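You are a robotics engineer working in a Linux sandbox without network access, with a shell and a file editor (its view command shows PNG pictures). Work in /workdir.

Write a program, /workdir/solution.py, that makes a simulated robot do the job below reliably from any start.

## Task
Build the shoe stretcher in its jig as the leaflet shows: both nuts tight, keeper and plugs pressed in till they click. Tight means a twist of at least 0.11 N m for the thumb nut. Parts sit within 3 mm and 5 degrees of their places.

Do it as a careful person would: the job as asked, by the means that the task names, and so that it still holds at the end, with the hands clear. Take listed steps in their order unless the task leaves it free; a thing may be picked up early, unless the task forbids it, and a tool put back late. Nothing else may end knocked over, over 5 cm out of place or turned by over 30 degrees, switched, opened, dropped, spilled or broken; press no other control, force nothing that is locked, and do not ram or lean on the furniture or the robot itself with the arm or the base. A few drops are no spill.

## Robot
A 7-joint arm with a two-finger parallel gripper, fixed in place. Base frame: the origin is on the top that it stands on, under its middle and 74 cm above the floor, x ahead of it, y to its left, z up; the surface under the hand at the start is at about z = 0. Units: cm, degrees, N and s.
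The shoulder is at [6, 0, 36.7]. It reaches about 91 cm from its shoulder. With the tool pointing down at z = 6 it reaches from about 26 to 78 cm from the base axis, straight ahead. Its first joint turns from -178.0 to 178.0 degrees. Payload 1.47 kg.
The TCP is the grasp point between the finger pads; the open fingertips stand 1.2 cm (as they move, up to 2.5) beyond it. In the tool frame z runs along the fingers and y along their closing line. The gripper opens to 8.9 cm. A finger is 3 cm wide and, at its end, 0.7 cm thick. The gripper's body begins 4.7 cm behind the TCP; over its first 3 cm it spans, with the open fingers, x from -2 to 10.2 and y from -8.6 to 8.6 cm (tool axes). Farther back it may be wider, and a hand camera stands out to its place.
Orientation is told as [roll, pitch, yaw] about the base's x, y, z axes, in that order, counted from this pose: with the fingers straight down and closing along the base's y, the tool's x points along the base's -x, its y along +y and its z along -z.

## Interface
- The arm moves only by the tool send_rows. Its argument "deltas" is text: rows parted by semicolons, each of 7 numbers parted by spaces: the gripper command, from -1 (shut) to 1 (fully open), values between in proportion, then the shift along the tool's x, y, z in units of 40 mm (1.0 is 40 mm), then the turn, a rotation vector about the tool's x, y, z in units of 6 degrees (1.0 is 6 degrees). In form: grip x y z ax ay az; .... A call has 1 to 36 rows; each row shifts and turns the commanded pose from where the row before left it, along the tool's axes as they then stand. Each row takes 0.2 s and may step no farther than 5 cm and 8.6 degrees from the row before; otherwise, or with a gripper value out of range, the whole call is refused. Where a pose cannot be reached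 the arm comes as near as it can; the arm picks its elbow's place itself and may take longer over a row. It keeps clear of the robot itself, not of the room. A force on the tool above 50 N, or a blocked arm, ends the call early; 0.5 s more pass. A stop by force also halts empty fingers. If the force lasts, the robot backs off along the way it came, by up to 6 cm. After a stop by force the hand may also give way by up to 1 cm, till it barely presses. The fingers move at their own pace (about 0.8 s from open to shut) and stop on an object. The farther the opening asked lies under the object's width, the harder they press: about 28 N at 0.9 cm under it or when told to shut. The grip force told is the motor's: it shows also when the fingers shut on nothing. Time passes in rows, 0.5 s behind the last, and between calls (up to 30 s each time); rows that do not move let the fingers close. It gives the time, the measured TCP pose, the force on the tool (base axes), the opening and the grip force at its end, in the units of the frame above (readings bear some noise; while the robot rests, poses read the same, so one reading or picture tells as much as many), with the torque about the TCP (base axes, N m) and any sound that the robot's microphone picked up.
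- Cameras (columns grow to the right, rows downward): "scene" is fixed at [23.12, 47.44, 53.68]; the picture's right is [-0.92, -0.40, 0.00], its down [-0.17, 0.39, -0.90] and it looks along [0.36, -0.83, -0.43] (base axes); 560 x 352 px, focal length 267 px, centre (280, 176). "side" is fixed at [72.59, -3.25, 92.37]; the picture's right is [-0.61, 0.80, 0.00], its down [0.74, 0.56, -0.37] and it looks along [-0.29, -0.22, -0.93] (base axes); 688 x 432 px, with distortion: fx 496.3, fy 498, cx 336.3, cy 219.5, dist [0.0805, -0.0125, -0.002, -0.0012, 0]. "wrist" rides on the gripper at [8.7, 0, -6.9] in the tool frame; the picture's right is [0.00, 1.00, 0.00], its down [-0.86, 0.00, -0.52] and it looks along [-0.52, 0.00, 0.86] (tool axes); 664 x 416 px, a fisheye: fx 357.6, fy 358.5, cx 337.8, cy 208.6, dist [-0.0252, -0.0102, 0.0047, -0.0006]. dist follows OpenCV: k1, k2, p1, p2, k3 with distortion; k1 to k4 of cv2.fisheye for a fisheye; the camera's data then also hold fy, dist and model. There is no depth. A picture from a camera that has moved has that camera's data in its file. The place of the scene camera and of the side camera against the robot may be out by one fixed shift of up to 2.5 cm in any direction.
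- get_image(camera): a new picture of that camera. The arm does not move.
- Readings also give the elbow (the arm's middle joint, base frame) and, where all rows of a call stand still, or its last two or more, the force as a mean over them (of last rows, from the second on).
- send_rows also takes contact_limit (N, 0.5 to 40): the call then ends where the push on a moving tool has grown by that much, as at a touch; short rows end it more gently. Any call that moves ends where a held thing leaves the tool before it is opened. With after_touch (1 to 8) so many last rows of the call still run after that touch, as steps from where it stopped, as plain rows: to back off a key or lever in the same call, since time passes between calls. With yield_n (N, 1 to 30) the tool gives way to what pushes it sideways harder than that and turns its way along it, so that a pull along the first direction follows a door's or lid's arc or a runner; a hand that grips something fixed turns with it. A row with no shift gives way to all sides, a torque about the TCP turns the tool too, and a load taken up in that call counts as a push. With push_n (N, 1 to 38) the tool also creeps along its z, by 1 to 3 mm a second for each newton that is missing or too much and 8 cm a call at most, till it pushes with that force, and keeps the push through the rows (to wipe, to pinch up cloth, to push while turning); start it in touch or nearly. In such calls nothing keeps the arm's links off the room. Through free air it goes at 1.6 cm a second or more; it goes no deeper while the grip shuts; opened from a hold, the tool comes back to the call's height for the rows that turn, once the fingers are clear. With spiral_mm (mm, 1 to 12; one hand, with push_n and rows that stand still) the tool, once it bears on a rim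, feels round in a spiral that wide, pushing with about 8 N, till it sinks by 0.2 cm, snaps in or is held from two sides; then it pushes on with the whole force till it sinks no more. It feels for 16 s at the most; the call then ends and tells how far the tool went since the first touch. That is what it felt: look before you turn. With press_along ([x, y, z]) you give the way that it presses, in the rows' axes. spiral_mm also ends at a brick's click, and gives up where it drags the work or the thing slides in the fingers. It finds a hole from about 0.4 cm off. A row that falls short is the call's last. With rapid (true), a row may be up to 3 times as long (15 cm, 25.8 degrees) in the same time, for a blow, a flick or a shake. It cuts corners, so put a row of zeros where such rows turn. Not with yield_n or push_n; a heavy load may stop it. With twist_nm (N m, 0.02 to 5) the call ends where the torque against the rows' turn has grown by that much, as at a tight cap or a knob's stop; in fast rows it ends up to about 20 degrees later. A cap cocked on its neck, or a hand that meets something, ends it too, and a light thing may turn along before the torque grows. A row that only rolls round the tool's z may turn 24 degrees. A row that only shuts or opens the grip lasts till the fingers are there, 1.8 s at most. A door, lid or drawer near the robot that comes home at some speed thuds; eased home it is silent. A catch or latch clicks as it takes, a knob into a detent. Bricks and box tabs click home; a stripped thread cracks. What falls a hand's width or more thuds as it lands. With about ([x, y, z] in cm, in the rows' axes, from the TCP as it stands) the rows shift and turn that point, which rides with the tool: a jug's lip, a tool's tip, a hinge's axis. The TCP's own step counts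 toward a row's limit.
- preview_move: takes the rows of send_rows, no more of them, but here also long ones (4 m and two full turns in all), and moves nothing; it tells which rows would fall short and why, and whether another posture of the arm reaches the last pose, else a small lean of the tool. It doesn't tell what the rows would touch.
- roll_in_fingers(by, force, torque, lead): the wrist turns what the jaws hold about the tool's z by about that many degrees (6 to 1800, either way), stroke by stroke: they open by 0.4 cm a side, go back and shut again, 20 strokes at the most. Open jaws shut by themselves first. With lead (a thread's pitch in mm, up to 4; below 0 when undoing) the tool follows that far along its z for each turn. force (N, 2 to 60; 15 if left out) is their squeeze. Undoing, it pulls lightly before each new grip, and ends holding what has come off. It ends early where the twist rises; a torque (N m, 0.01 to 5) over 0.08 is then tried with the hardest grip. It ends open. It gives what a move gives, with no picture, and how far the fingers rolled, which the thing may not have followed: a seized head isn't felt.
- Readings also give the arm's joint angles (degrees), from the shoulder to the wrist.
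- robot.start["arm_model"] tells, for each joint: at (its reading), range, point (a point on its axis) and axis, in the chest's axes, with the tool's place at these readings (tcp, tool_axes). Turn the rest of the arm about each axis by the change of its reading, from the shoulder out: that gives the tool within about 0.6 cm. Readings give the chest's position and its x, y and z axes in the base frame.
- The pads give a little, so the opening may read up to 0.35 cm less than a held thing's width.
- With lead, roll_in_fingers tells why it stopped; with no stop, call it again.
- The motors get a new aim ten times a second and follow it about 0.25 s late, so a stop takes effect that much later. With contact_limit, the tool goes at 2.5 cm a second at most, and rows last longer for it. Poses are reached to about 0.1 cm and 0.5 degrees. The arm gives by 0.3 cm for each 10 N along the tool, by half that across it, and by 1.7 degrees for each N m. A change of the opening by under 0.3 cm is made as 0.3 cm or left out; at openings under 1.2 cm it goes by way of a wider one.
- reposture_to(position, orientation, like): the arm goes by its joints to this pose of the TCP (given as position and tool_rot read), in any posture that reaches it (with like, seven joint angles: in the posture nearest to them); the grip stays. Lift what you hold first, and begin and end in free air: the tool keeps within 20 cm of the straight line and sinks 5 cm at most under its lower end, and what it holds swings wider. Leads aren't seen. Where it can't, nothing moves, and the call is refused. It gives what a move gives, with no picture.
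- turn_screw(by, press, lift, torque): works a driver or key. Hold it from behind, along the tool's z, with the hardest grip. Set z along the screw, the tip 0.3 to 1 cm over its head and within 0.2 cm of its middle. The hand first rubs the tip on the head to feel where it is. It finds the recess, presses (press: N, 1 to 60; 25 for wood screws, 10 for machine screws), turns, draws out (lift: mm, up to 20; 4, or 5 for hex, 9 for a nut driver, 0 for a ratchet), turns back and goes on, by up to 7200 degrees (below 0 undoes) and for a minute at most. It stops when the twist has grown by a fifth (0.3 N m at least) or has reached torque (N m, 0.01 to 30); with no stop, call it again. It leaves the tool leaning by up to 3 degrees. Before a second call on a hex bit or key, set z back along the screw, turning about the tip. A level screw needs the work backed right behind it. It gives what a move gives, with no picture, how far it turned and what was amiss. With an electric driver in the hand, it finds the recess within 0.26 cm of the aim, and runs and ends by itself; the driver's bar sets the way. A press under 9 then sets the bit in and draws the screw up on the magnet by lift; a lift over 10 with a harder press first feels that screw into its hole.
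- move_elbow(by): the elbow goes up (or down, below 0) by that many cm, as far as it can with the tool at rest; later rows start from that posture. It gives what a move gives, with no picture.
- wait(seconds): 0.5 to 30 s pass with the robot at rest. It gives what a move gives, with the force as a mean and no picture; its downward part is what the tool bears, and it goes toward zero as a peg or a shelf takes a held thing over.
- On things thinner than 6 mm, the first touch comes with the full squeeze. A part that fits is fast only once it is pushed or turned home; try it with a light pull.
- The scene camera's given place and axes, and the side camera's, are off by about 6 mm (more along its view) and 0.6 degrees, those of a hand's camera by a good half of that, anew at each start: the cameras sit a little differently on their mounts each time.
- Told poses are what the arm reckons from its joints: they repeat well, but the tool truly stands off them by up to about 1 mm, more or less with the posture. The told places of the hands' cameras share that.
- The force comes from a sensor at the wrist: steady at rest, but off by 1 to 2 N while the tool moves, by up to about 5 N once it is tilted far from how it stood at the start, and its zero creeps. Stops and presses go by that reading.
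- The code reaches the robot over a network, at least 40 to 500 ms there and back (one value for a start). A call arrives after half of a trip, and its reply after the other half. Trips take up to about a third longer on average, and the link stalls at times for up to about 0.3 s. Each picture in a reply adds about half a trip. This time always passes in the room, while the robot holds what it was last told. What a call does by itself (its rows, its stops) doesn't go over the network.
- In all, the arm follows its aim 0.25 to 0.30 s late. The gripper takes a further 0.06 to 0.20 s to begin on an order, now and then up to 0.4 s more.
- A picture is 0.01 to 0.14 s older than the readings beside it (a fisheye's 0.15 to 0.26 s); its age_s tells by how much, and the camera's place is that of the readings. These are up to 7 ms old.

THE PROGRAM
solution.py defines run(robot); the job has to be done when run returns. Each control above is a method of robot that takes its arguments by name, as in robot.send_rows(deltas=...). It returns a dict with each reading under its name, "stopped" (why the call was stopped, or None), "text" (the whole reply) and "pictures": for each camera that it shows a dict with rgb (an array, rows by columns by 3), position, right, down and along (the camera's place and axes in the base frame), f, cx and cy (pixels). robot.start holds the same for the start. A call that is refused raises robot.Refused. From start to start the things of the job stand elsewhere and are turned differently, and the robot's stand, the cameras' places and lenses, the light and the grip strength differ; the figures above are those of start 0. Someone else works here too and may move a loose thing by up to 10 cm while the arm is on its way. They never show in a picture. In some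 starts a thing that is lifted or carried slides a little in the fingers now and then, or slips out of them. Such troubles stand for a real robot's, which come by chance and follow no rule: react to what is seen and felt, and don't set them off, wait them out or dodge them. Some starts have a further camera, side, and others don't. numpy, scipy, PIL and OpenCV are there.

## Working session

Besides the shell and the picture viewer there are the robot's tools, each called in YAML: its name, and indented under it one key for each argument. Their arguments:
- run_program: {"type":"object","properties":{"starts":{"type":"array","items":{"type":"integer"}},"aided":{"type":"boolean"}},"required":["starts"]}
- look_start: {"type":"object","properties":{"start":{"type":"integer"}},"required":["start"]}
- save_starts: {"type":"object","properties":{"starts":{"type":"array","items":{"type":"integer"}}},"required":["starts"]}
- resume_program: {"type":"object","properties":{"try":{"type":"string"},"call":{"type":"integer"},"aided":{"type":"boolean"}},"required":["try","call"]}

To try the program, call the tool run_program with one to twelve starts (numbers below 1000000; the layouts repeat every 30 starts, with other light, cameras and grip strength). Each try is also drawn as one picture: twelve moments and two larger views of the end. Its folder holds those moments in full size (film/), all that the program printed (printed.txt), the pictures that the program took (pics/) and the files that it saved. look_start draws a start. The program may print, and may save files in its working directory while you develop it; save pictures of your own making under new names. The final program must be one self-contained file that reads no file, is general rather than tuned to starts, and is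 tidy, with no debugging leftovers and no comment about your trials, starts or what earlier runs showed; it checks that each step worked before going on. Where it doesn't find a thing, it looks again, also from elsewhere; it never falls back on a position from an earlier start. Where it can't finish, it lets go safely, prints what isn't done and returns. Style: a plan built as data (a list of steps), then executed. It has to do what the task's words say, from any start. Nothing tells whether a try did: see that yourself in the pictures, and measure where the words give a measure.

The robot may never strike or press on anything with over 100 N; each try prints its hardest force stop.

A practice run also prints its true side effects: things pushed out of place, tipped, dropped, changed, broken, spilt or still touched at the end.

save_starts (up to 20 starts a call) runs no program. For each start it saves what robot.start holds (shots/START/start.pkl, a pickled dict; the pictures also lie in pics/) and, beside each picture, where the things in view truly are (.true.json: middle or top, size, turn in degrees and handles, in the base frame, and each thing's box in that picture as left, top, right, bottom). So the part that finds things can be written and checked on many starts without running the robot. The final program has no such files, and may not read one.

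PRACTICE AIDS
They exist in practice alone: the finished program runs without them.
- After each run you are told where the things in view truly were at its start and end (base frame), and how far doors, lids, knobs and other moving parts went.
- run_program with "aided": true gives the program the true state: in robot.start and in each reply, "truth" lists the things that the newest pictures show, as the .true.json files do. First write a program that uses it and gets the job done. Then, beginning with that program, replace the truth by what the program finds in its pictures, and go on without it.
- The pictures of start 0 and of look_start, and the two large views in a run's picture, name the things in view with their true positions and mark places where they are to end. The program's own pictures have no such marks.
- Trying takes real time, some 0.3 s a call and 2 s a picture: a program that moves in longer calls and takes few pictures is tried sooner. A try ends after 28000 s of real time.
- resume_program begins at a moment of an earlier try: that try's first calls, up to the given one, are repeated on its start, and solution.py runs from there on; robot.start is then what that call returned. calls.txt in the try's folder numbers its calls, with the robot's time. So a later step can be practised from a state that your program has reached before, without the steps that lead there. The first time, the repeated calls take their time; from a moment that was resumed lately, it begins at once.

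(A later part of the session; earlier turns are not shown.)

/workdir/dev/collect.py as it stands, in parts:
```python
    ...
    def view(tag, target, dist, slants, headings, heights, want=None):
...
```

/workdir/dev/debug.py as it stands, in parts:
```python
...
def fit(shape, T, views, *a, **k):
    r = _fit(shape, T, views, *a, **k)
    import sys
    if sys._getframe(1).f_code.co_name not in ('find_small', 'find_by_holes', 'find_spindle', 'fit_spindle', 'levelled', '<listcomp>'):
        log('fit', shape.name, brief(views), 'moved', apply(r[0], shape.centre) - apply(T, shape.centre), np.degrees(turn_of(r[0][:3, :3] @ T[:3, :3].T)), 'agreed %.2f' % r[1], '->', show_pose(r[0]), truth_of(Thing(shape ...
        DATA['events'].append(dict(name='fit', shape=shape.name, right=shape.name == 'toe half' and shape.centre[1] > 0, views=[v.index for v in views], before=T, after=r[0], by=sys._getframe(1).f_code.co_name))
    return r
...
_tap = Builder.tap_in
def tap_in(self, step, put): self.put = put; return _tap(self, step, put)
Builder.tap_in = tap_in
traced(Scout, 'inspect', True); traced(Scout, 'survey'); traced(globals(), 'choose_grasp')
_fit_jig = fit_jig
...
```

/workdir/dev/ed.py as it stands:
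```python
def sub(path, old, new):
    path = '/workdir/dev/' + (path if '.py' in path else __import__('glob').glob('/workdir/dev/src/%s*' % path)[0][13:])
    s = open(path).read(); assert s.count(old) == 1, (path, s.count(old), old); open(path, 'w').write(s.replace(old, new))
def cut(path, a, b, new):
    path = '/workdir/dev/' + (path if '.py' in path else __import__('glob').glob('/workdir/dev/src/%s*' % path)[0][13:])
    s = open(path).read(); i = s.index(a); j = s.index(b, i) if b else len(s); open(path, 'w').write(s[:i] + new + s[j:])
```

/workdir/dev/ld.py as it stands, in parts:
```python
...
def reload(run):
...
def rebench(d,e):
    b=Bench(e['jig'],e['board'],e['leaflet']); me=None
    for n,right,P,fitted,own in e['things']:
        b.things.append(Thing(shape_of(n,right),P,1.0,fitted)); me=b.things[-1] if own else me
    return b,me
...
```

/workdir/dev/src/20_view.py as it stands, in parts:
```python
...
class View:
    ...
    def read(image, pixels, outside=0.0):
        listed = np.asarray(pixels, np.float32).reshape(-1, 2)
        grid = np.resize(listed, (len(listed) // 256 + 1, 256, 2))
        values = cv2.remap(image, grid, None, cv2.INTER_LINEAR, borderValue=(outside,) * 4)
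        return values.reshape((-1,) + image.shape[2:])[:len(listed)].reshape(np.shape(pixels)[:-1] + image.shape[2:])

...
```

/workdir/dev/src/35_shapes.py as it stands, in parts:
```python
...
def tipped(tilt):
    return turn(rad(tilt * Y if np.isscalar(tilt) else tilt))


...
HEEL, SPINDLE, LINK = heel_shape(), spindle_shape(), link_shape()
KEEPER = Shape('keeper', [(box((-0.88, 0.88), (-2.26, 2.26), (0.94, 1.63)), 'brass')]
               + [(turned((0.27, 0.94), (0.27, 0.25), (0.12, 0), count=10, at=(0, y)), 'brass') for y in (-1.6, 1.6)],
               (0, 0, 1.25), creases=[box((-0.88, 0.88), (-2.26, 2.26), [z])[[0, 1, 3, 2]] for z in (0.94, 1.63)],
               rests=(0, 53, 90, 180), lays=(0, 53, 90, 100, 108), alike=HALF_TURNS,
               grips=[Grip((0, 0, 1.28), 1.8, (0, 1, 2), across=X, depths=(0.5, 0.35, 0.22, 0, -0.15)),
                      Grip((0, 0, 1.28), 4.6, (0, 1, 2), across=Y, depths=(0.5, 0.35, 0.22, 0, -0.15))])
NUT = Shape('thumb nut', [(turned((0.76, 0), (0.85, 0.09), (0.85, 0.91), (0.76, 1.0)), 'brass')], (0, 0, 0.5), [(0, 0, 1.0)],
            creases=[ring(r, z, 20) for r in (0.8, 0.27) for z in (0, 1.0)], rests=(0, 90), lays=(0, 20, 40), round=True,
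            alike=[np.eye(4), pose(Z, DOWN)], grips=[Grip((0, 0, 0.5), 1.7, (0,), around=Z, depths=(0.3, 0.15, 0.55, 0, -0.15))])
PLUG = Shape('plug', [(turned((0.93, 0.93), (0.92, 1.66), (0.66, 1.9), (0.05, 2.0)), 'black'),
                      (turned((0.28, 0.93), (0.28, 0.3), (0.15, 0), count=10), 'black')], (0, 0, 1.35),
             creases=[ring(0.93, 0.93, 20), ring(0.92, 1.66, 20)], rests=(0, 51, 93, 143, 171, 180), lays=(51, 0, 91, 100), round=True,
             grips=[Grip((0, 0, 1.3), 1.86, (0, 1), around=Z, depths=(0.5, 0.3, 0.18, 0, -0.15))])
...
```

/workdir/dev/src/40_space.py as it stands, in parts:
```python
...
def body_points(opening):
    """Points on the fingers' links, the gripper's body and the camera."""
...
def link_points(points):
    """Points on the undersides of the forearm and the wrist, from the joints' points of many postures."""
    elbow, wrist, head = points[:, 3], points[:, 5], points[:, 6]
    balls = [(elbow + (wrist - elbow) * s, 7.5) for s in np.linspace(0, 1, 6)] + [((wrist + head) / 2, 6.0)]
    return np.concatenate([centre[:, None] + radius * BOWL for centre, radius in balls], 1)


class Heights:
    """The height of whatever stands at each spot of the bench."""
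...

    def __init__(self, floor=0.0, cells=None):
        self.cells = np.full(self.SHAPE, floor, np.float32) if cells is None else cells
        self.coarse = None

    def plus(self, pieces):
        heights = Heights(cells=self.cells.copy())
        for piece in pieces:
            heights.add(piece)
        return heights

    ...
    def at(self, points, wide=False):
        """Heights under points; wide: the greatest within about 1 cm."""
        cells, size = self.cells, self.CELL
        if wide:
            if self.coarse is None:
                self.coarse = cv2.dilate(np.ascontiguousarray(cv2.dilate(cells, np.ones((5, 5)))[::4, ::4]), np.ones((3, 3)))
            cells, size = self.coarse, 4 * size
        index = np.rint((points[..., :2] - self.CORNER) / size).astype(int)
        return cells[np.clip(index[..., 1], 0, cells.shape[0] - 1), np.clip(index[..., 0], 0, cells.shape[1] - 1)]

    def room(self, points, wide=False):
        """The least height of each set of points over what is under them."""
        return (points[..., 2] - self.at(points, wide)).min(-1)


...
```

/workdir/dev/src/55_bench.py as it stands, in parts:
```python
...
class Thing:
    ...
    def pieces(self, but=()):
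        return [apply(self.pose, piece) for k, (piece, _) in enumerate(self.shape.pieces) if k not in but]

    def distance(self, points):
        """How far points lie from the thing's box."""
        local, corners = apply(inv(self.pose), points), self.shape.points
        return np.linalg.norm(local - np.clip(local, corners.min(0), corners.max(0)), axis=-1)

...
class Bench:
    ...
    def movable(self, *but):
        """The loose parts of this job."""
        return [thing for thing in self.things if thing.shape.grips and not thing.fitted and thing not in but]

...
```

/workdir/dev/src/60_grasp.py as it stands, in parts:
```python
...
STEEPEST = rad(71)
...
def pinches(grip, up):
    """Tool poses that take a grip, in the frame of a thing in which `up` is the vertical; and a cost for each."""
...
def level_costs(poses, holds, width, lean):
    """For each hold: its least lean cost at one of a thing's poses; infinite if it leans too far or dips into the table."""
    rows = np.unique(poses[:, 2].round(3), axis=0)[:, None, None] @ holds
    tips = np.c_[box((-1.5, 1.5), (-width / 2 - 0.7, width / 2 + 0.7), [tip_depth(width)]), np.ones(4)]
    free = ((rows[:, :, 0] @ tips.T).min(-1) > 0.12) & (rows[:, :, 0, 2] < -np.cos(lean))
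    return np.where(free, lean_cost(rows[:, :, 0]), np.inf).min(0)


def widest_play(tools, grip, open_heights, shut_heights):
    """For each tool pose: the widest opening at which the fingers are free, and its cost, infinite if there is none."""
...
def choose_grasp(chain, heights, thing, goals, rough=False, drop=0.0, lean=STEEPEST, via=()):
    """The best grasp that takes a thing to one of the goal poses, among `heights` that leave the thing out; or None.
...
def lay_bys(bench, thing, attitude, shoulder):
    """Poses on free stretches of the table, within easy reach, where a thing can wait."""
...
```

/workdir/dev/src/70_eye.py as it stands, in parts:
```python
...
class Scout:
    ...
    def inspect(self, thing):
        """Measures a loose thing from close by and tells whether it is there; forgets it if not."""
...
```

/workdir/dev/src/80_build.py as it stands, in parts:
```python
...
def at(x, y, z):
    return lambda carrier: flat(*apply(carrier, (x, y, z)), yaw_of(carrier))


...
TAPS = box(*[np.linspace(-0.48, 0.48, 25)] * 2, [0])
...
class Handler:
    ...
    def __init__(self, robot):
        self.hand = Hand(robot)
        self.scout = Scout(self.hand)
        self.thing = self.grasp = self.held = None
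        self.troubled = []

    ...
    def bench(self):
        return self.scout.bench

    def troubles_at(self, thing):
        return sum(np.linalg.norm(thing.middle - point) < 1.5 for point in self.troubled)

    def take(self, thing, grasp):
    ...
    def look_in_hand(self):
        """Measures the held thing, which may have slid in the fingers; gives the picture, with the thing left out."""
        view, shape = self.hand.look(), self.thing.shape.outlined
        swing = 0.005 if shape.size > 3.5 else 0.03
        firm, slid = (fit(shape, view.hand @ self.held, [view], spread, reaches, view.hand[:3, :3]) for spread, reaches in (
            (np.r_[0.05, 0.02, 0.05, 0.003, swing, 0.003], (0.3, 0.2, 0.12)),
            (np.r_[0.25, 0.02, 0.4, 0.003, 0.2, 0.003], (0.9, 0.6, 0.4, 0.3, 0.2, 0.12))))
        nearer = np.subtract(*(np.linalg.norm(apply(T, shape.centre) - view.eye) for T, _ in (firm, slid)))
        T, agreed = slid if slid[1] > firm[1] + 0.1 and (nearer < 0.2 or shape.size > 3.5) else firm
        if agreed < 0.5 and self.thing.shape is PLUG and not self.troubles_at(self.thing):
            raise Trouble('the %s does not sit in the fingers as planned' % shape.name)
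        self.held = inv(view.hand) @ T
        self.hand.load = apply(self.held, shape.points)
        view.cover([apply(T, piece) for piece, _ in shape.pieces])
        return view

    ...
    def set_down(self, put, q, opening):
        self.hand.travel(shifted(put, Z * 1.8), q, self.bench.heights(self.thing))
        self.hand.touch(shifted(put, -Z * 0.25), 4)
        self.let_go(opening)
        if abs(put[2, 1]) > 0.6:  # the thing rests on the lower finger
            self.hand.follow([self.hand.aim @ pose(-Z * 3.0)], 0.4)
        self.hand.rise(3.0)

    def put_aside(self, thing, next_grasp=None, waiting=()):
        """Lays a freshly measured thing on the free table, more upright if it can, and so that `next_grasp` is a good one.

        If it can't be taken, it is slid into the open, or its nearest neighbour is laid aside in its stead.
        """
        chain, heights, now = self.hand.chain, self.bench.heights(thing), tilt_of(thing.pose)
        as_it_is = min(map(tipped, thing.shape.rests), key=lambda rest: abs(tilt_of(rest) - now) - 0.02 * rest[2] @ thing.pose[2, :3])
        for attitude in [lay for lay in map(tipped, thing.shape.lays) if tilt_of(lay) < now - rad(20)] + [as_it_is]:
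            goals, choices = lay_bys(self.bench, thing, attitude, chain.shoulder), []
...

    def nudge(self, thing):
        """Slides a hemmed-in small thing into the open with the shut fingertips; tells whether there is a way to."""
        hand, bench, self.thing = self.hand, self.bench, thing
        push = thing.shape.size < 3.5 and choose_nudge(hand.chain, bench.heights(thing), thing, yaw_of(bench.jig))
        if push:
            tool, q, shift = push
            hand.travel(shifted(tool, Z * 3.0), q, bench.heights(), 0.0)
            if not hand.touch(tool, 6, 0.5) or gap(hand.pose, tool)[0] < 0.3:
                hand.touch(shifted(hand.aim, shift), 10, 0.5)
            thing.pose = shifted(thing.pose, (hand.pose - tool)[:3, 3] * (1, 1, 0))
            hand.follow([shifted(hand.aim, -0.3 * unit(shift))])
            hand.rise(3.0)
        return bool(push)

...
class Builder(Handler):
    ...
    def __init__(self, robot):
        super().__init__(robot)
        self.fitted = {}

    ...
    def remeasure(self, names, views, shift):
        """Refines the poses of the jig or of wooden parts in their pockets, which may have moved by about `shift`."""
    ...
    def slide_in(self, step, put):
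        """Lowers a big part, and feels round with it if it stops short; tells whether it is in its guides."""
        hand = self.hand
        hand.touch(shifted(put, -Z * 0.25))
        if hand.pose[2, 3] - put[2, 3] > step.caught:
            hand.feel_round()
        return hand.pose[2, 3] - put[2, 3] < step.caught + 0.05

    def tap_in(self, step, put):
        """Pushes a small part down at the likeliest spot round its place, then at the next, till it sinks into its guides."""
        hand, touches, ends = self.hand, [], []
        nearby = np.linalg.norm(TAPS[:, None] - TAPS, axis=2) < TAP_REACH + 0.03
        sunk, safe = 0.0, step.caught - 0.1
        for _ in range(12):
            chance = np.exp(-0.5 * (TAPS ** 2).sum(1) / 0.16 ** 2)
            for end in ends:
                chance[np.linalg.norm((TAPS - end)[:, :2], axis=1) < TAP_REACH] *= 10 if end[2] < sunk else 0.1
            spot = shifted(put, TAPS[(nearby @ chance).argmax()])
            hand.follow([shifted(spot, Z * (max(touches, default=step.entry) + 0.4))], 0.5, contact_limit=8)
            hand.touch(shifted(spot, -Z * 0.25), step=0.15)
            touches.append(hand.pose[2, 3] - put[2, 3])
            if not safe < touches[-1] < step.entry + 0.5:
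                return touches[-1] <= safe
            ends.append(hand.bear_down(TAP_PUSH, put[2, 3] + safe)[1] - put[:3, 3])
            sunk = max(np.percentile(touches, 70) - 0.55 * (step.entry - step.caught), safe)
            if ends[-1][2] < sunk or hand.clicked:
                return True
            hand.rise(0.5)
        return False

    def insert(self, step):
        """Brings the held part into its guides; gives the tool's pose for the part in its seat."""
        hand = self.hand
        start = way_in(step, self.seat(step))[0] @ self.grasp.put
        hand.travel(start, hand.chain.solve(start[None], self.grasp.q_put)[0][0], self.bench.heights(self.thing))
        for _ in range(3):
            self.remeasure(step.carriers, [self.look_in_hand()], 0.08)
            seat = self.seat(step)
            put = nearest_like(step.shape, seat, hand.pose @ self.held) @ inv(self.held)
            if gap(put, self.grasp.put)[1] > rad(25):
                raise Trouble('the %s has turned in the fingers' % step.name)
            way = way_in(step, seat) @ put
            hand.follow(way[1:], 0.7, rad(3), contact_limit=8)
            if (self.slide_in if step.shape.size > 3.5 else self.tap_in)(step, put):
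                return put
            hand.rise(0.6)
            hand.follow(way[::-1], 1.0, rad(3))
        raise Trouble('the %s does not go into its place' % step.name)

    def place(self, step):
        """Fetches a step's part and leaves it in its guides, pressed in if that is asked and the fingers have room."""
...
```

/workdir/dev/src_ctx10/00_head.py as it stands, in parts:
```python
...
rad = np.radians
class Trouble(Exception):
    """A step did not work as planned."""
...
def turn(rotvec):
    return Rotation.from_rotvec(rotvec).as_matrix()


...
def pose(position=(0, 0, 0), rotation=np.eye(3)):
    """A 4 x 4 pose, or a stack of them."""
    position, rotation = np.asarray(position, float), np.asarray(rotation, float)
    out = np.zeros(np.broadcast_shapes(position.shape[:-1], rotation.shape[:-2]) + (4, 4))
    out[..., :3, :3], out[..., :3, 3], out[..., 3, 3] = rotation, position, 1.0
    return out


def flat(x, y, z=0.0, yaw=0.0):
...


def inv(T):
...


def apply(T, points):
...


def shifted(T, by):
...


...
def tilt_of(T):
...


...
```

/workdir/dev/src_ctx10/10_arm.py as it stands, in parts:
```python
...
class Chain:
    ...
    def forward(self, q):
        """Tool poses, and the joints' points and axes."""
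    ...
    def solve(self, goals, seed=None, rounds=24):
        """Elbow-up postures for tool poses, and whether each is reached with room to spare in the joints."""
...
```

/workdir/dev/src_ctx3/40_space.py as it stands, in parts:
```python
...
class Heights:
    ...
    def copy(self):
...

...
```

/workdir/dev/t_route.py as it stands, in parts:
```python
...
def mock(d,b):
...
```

```bash
cd /workdir/dev; export OMP_NUM_THREADS=1; python - <<'E'
from ed import *
cut('80','''        swing = 0.005 if shape.size > 3.5 else 0.03
''','''        self.held = inv(view.hand) @ T
''','''        T = view.hand @ self.held
        if shape.size > 3.5:
            firm = fit(shape, T, [view], np.r_[0.05, 0.02, 0.05, 0.003, 0.005, 0.003], (0.3, 0.2, 0.12), view.hand[:3, :3])
            slid = fit(shape, T, [view], np.r_[0.25, 0.02, 0.4, 0.003, 0.2, 0.003], (0.9, 0.6, 0.4, 0.3, 0.2, 0.12), view.hand[:3, :3])
            T = slid[0] if slid[1] > firm[1] + 0.1 else firm[0]
        else:
            T, agreed = fit(shape, T, [view], np.r_[0.035, 0.035, 0.15, 0.015, 0.015, 0.003], (0.4, 0.3, 0.2, 0.12))
            if agreed < 0.5 and shape is PLUG and not self.troubles_at(self.thing):
                raise Trouble('the %s does not sit in the fingers as planned' % shape.name)
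''')
sub('80','''    def tap_in(self, step, put):
        """Pushes a small part down at the likeliest spot round its place, then at the next, till it sinks into its guides."""
''','''    def tap_in(self, step, put, astray):
        """Pushes a small part down at the likeliest spot round its place, then at the next, till it sinks into its guides.

        The guides are sought about `astray` off the place.
        """
''')
sub('80','chance = np.exp(-0.5 * (TAPS ** 2).sum(1) / 0.16 ** 2)','chance = np.exp(-0.5 * ((np.linalg.norm(TAPS, axis=1) - astray) / 0.16) ** 2)')
sub('80','''        for _ in range(3):
            self.remeasure(step.carriers, [self.look_in_hand()], 0.08)''','''        for astray in (0.0, 0.3, 0.15):
            self.remeasure(step.carriers, [self.look_in_hand()], 0.08)''')
sub('80','if (self.slide_in if step.shape.size > 3.5 else self.tap_in)(step, put):','if self.slide_in(step, put) if step.shape.size > 3.5 else self.tap_in(step, put, astray):')
sub('debug.py','def tap_in(self, step, put): self.put = put; return _tap(self, step, put)','def tap_in(self, step, put, *a): self.put = put; return _tap(self, step, put, *a)')
E
awk '/> do +left instep plug/{c++} c==1' ../runs/032_start77/log.txt | grep "fit \|< insp" | cut -c1-200 | head -5;  awk '/> do +right nut/{c++} c==1' ../runs/032_start73/log.txt | cut -c1-200 | head -24; awk '/> do +left nut/{c++} c==1' ../runs/032_start73/log.txt | grep "> \|< insp" | cut -c1-200 | head -14; ./sm 032_start73 | grep Rnut; python -c "
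exec(open('ld.py').read()); print(LINK.size,KEEPER.size,HEEL.size)"
```

```text
  < inspect True <plug [ 9.91 15.26  0.78] y85.4 t0.0 s0.85> TRUE bunion plug d[-0.   -0.03 -0.02] dyaw 15.4 tilt 0
    fit plug (v59) moved [ 0.05 -0.03 -0.01] [0. 0. 0.] agreed 0.82 -> [ 9.94 15.31  0.77] y85.4 t0.0 T bunion plug d[ 0.04 -0.06 -0.03] dyaw 15.4 tilt 0
    fit plug (v60) moved [ 0.01 -0.02 -0.03] [0.41 0.23 0.  ] agreed 0.45 -> [3.62 2.15 7.  ] y75.3 t0.4 
    fit plug (v60) moved [ 0.02 -0.04 -0.01] [1.19 0.69 0.  ] agreed 0.46 -> [3.62 2.16 7.02] y75.3 t1.3 
> do  right nut [call 271, t 749]
  > inspect  <thumb nut [19.03 32.72 -0.18] y7.3 t0.1 s0.75> [call 271, t 749]
    view 60 q [38. 55.  3. 77. 33. 43. 90.]
    view 61 q [ 49.  44.  -1.  99.  44.  18. 113.]
  < inspect True <thumb nut [19.01 32.74  0.  ] y-7.8 t0.0 s0.93> TRUE thumb nut d[-0.07 -0.02  0.  ] dyaw 72.2 tilt 0
  < choose_grasp None
  < choose_grasp None
  > put_aside  <thumb nut [19.01 32.74  0.  ] y-7.8 t0.0 s0.93>  [call 276, t 761]
    < choose_grasp None
    > nudge  <thumb nut [19.01 32.74  0.  ] y-7.8 t0.0 s0.93> [call 276, t 761]
    TROUBLE no way to take the thumb nut
  TROUBLE no way to take the thumb nut
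> recover  [call 276, t 761]
  view 62 q [ 54.  60. -17.  39.  11.  86. 134.]
  view 63 q [54. 62. -5. 37. -6. 68. 39.]
  notice_small + <thumb nut [18.9  32.24  0.64] y69.8 t89.8 s0.70>  TRUE thumb nut d[-0.01 -0.05  0.14] dyaw 149.8 tilt 0
  view 64 q [48. 52. -2. 63. -2. 60. 32.]
  view 65 q [ 62.  44. -24.  78.  13.  65. 128.]
  notice_small - <plug [10.26 15.8   1.19] y2.7 t50.9 s0.90>
  notice_small - <thumb nut [18.9  32.24  0.64] y69.8 t89.8 s0.70>
  notice_small + <thumb nut [19.4  32.39  0.45] y-43.1 t90.1 s0.78>  TRUE thumb nut d[-0.06 -0.05 -0.05] dyaw 36.9 tilt 0
  notice_small + <plug [11.44 15.13  1.29] y110.0 t50.8 s0.82>  TRUE bunion plug d[ 0.09 -0.2   0.12] dyaw -158.1 tilt 0
> do  left nut [call 213, t 465]
  > inspect  <thumb nut [19.04 32.05  0.54] y-76.9 t90.2 s0.85> [call 213, t 465]
    notice_small + <thumb nut [22.23 27.54  0.4 ] y-97.1 t90.1 s0.85>  TRUE thumb nut d[-0.11 -0.04 -0.11] dyaw -51.1 tilt 0
  < inspect True <thumb nut [19.   32.63  0.  ] y92.4 t0.0 s0.79> TRUE thumb nut d[-0.08 -0.12  0.  ] dyaw 172.4 tilt 0
  > put_aside  <thumb nut [19.   32.63  0.  ] y92.4 t0.0 s0.79>  [call 217, t 476]
    > nudge  <thumb nut [19.   32.63  0.  ] y92.4 t0.0 s0.79> [call 217, t 476]
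    > inspect  <thumb nut [22.23 27.54  0.4 ] y-97.1 t90.1 s0.85> [call 217, t 476]
      notice_small + <thumb nut [19.03 32.72 -0.18] y7.3 t0.1 s0.75>  TRUE thumb nut d[-0.05 -0.03 -0.18] dyaw 87.3 tilt 0
    < inspect True <thumb nut [22.42 28.03  0.  ] y1.2 t0.0 s0.89> TRUE thumb nut d[-0.07 -0.03  0.  ] dyaw 47.2 tilt 0
    > put_aside  <thumb nut [22.42 28.03  0.  ] y1.2 t0.0 s0.89> [call 222, t 496]
      > take  <thumb nut [22.42 28.03  0.  ] y1.2 t0.0 s0.89>  [call 222, t 496]
        fit thumb nut (v53) moved [ 0.09 -0.04 -0.01] [0. 0. 0.] agreed 0.88 -> [22.51 27.99 -0.01] y1.2 t0.0 T thumb nut d[ 0.03 -0.07 -0.01] dyaw 47.2 tilt 0
      > set_down    3.10 [call 229, t 514]
  > inspect  <thumb nut [26.   -0.99 -0.01] y-15.1 t0.0 s0.89> [call 233, t 524]
Rnut#271: ASIDE(nut t0) NUDGE !!no way to take the thumb nut 
Rnut#285: ASIDE(nut t0) T0.01 l0/0 T1.02>0.47 r720 r720 r687! r1! | chk [-0.01, 0.01, -0.07] a0.76
3.1064449134018135 2.4548727054574537 4.309582346353299
```

```bash
cd /workdir/dev; export OMP_NUM_THREADS=1; ls ../runs | grep -E "_start(13|43|73)$"; for r in $(ls ../runs | grep -E "^0[23]._start(13|43|73)$"); do ./sm $r | grep "==\|nut#" | cut -c1-150; grep -m2 "< inspect True <thumb" ../runs/$r/log.txt | cut -c1-100; done; ls ../shots | wc -l
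```

```text
023_start13
027_start43
032_start73
== 023_start13
Lnut#211: l5/5 T0.98>0.65 r720 r720 r685! r1! | chk [-0.0, 0.04, -0.12] a0.76
Rnut#250: ASIDE(nut t0) NUDGE !!no way to take the thumb nut 
Rnut#263: ASIDE(nut t0) T-0.01 l0/0 T1.06>1.04 T1.06>1.02 T1.02>0.52 r720 r720 r720 r1! r1! | chk [-0.01, -0.03, -0.07] a0.79
  < inspect True <thumb nut [22.5  27.91  0.  ] y0.1 t0.0 s0.90> TRUE thumb nut d[ 0.08  0.01 -0.  ]
  < inspect True <thumb nut [19.07 32.69  0.  ] y0.9 t0.0 s0.72> TRUE thumb nut d[0.04 0.09 0.  ] dy
== 027_start43
== 032_start73
Lnut#213: ASIDE(nut t0) NUDGE ASIDE(nut t0) T0.03 l0/0 T0.43 r720 r720 r720 r10! r1! | chk [0.04, 0.01, -0.14] a0.71
Rnut#271: ASIDE(nut t0) NUDGE !!no way to take the thumb nut 
Rnut#285: ASIDE(nut t0) T0.01 l0/0 T1.02>0.47 r720 r720 r687! r1! | chk [-0.01, 0.01, -0.07] a0.76
  < inspect True <thumb nut [19.   32.63  0.  ] y92.4 t0.0 s0.79> TRUE thumb nut d[-0.08 -0.12  0.  
    < inspect True <thumb nut [22.42 28.03  0.  ] y1.2 t0.0 s0.89> TRUE thumb nut d[-0.07 -0.03  0. 
30
```

```bash
cd /workdir/dev; export OMP_NUM_THREADS=1; python - <<'E'
from ed import *
sub('40','''    def __init__(self, floor=0.0, cells=None):
        self.cells = np.full(self.SHAPE, floor, np.float32) if cells is None else cells
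        self.coarse = None
''','''    def __init__(self, floor=0.0, cells=None, snug=False):
        self.cells = np.full(self.SHAPE, floor, np.float32) if cells is None else cells
        self.snug, self.coarse = snug, None
''')
sub('40','heights = Heights(cells=self.cells.copy())','heights = Heights(cells=self.cells.copy(), snug=self.snug)')
sub('40','''wide: the greatest within about 1 cm."""''','''wide: the greatest within about 1 cm, or half of that if the heights are snug."""''')
sub('40','''                self.coarse = cv2.dilate(np.ascontiguousarray(cv2.dilate(cells, np.ones((5, 5)))[::4, ::4]), np.ones((3, 3)))
''','''                self.coarse = np.ascontiguousarray(cv2.dilate(cells, np.ones((7, 7) if self.snug else (13, 13)))[::4, ::4])
''')
cut('80','''    def put_aside(self''','''    def nudge(self''','''    def aside_grasp(self, thing, heights, next_grasp):
        """A grasp that takes a thing to a lay-by, more upright if it can, and so that `next_grasp` is a good one; or None."""
        chain, now = self.hand.chain, tilt_of(thing.pose)
        as_it_is = min(map(tipped, thing.shape.rests), key=lambda rest: abs(tilt_of(rest) - now) - 0.02 * rest[2] @ thing.pose[2, :3])
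        for attitude in [lay for lay in map(tipped, thing.shape.lays) if tilt_of(lay) < now - rad(20)] + [as_it_is]:
            goals, choices = lay_bys(self.bench, thing, attitude, chain.shoulder), []
            ready = next_grasp and tilt_of(attitude) < rad(60 if thing.shape.size < 3.5 else 10)
            while len(goals) and len(choices) < 7:
                grasp = choose_grasp(chain, heights, thing, goals, rough=True)
                if grasp is None:
                    break
                goal = grasp.put @ inv(grasp.pick) @ thing.pose
                later = getattr(next_grasp(goal), 'cost', 99.0) if ready else 0.0
                choices.append((grasp.cost + later, grasp))
                axis = 2 if thing.shape.round else 0
                goals = goals[(goals[:, :3, axis] @ goal[:3, axis] < 0.95) & (later > 2.0)]
            if choices:
                return min(choices, key=lambda choice: choice[0])[1]
        return None

    def put_aside(self, thing, next_grasp=None, waiting=()):
        """Lays a freshly measured thing on the free table.

        If it can't be taken, it is slid into the open, or its nearest neighbour is laid aside in its stead,
        or else the hand makes do with less room.
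        """
        heights = self.bench.heights(thing)
        grasp = self.aside_grasp(thing, heights, next_grasp)
        if grasp is None:
            if self.nudge(thing):
                return
            apart = {other: other.distance(np.concatenate(thing.pieces())).min() for other in self.bench.movable(thing, *waiting)}
            if min(apart.values(), default=np.inf) < 16:
                other = min(apart, key=apart.get)
                if self.scout.inspect(other):
                    self.put_aside(other, waiting=(thing, *waiting))
                return
            grasp = self.aside_grasp(thing, Heights(cells=heights.cells, snug=True), next_grasp)
        if grasp is None:
            raise Trouble('no way to take the %s' % thing.shape.name)
        self.take(thing, grasp)
        self.set_down(grasp.put, grasp.q_put, grasp.release)

''')
E
cat > t_x.py <<'E'
import sys; sys.argv=['x']
exec(open('/workdir/dev/t_route.py').read())
vs,d=reload('032_start73'); e=[e for e in d['events'] if e['name']=='inspect' and e['view']==60][0]
b,me=rebench(d,e); B,h=mock(d,b); print(apply(inv(b.jig),b.leaflet[:3,3]))
for dx in (0.3,0,-0.3,-0.6,-0.9):
    me.pose=b.jig@flat(19+dx,32.7); H=b.heights(me)
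    print(dx,[getattr(B.aside_grasp(me,x,None),'cost',None) for x in (H,Heights(cells=H.cells,snug=True))])
vs,d=reload('031_start65'); e=[e for e in d['events'] if e['name']=='inspect'][-1]
b,me=rebench(d,e); B,h=mock(d,b)
me.pose=b.jig@pose((38.29,22.42,0.14),turn(Z*rad(-41))@tipped(53)); H=b.heights(me); print([getattr(B.aside_grasp(me,x,None),'cost',None) for x in (H,Heights(cells=H.cells,snug=True))])
E
timeout 500 python t_x.py; ./mk
```

```text
[-5.23  25.     0.001]
0.3 [None, np.float64(5.81730606281644)]
0 [None, None]
-0.3 [None, np.float64(6.0232551693947265)]
-0.6 [None, None]
-0.9 [None, None]
[np.float64(4.626006526748419), np.float64(3.0578215852244712)]
```

```bash
cd /workdir/dev; export OMP_NUM_THREADS=1; cat > t_x.py <<'E'
import sys; sys.argv=['x']
exec(open('/workdir/dev/t_route.py').read())
vs,d=reload('032_start73'); e=[e for e in d['events'] if e['name']=='inspect' and e['view']==60][0]
b,me=rebench(d,e); B,h=mock(d,b); print(apply(inv(b.jig),h.chain.shoulder), NUT.grips)
me.pose=b.jig@flat(19,32.7); H=b.heights(me); H.snug=True; whole=H.plus(me.pieces())
for grip in me.shape.grips:
    holds,costs=pinches(grip,me.pose[2,:3]); costs=costs+level_costs(me.pose[None],holds,grip.width,STEEPEST); ok=np.isfinite(costs); picks=me.pose@holds[ok]
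    op,tot=widest_play(picks,grip,whole,H.plus(me.pieces(grip.pieces))); f=np.isfinite(tot); picks=picks[f]
    if not len(picks): print('none'); continue
    q,reached=h.chain.solve(picks); up=h.chain.solve(shifted(picks,Z*6.),q,8)[1]
    r1=whole.room(apply(picks,body_points(grip.width+1)),True); r2=whole.room(link_points(h.chain.forward(q)[1]),True)-.5
    print(grip.width,ok.sum(),'fingers',f.sum(),'reach',reached.sum(),'up',(reached&up).sum(),'body',(reached&up&(r1>.4)).sum(),'links',(reached&up&(r2>.4)).sum(),'both',(reached&up&(r1>.4)&(r2>.4)).sum())
    m=np.where(reached&up,np.minimum(r1,r2),-99)
    for k in np.argsort(-m)[:8]:
        P=inv(b.jig)@picks[k]; L=link_points(h.chain.forward(q[k:k+1])[1])[0]; w=(L[:,2]-whole.at(L,True)).argmin()
        print(P[:3,2].round(2),P[:3,1].round(2),'r',r1[k].round(1),r2[k].round(1),np.degrees(q[k]).round(),apply(inv(b.jig),L[w]).round(1),w//29)
E
timeout 500 python t_x.py; sed -n 30,65p src/10_arm.py
```

```text
[-27.898 -24.483  36.71 ] [Grip(centre=(0, 0, 0.5), width=1.7, pieces=(0,), across=None, around=array([0., 0., 1.]), depths=(0.3, 0.15, 0.55, 0, -0.15), rough=0.0)]
1.7 3888 fingers 3042 reach 624 up 621 body 0 links 509 both 0
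[-0.24  0.91 -0.34] [0.97 0.26 0.  ] r 0.3 4.0 [  35.   80.    0.   59.   91.   62. -135.] [24.5 12.9  6.6] 6
[-0.35  0.61 -0.71] [-0.87 -0.5   0.  ] r -1.6 10.3 [39. 85.  0. 38. 52. 62. 71.] [24.5 16.  12.9] 6
[-0.35  0.61 -0.71] [-0.87 -0.5   0.  ] r -1.7 10.2 [39. 85.  0. 37. 52. 62. 71.] [24.4 16.1 12.8] 6
[-0.38  0.66 -0.64] [0.87 0.5  0.  ] r -2.4 9.1 [  37.   87.    0.   35.   57.   65. -112.] [25.2 14.9 11.7] 6
[-0.38  0.66 -0.64] [0.87 0.5  0.  ] r -2.5 9.0 [  37.   88.    0.   34.   57.   65. -112.] [25.2 14.9 11.6] 6
[-0.38  0.66 -0.64] [-0.87 -0.5   0.  ] r -2.6 9.1 [37. 87.  0. 35. 57. 65. 68.] [25.2 14.9 11.7] 6
[-0.38  0.66 -0.64] [-0.87 -0.5   0.  ] r -2.7 9.0 [37. 88.  0. 34. 57. 65. 68.] [25.2 15.  11.6] 6
[-0.38  0.66 -0.64] [-0.87 -0.5   0.  ] r -2.8 8.9 [37. 88.  0. 34. 57. 65. 68.] [25.1 15.  11.5] 6
        R, t = np.broadcast_to(np.eye(3), (len(q), 3, 3)), np.zeros((len(q), 3))
        points, axes = np.empty((len(q), 7, 3)), np.empty((len(q), 7, 3))
        sin, cos = np.sin(q - self.rest), np.cos(q - self.rest)
        for j, K in enumerate(self.cross):
            points[:, j], axes[:, j] = R @ self.points[j] + t, R @ self.axes[j]
            R = R @ (np.eye(3) + sin[:, j, None, None] * K + (1 - cos[:, j, None, None]) * (K @ K))
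            t = points[:, j] - R @ self.points[j]
        return pose(t, R) @ self.tool, points, axes

    def azimuth(self, T):
        return np.arctan2(T[..., 1, 3] - self.shoulder[1], T[..., 0, 3] - self.shoulder[0])

    def solve(self, goals, seed=None, rounds=24):
        """Elbow-up postures for tool poses, and whether each is reached with room to spare in the joints."""
        if seed is None:
            wrist = shifted(goals, -20 * goals[:, :3, 2])
            q = np.tile(rad([0, 20, 0, 120, 0, 45, 0]), (len(goals), 1))
            q[:, 0] = self.azimuth(wrist)
            q[:, 6] = wrap(q[:, 0] - np.arctan2(-goals[:, 0, 1], goals[:, 1, 1]) + np.pi)
        else:
            q = np.array(np.broadcast_to(seed, (len(goals), 7)))
        damping = np.diag([1, 1, 40, 1, 1, 1, 1]) * 1.5
        for _ in range(rounds):
            T, points, axes = self.forward(q)
            miss = np.c_[goals[:, :3, 3] - T[:, :3, 3], 20 * turn_of(goals[:, :3, :3] @ np.swapaxes(T[:, :3, :3], 1, 2))]
            Jt = np.concatenate([np.cross(axes, T[:, None, :3, 3] - points), 20 * axes], 2)
            pull = (Jt @ miss[..., None])[..., 0]
            pull[:, 2] -= 0.3 * damping[2, 2] * q[:, 2]
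            step = np.linalg.solve(Jt @ np.swapaxes(Jt, 1, 2) + damping, pull[..., None])[..., 0]
            q = q + step * np.minimum(1, 0.5 / np.maximum(abs(step).max(1, keepdims=True), 1e-9))
            q[:, 6] = wrap(q[:, 6])
            q[:, :6] = np.clip(q[:, :6], np.maximum(self.low, rad([-175, -116, -175, 30, -175, -95, -175]))[:6], self.high[:6])
        spare = np.minimum(q - self.low, self.high - q)
        return q, (np.linalg.norm(miss, axis=1) < 0.15) & (spare.min(1) > rad(6)) & (q[:, 1] > rad(-18))
```

```bash
cd /workdir/dev; ./mk
```

```text
(no output)
```

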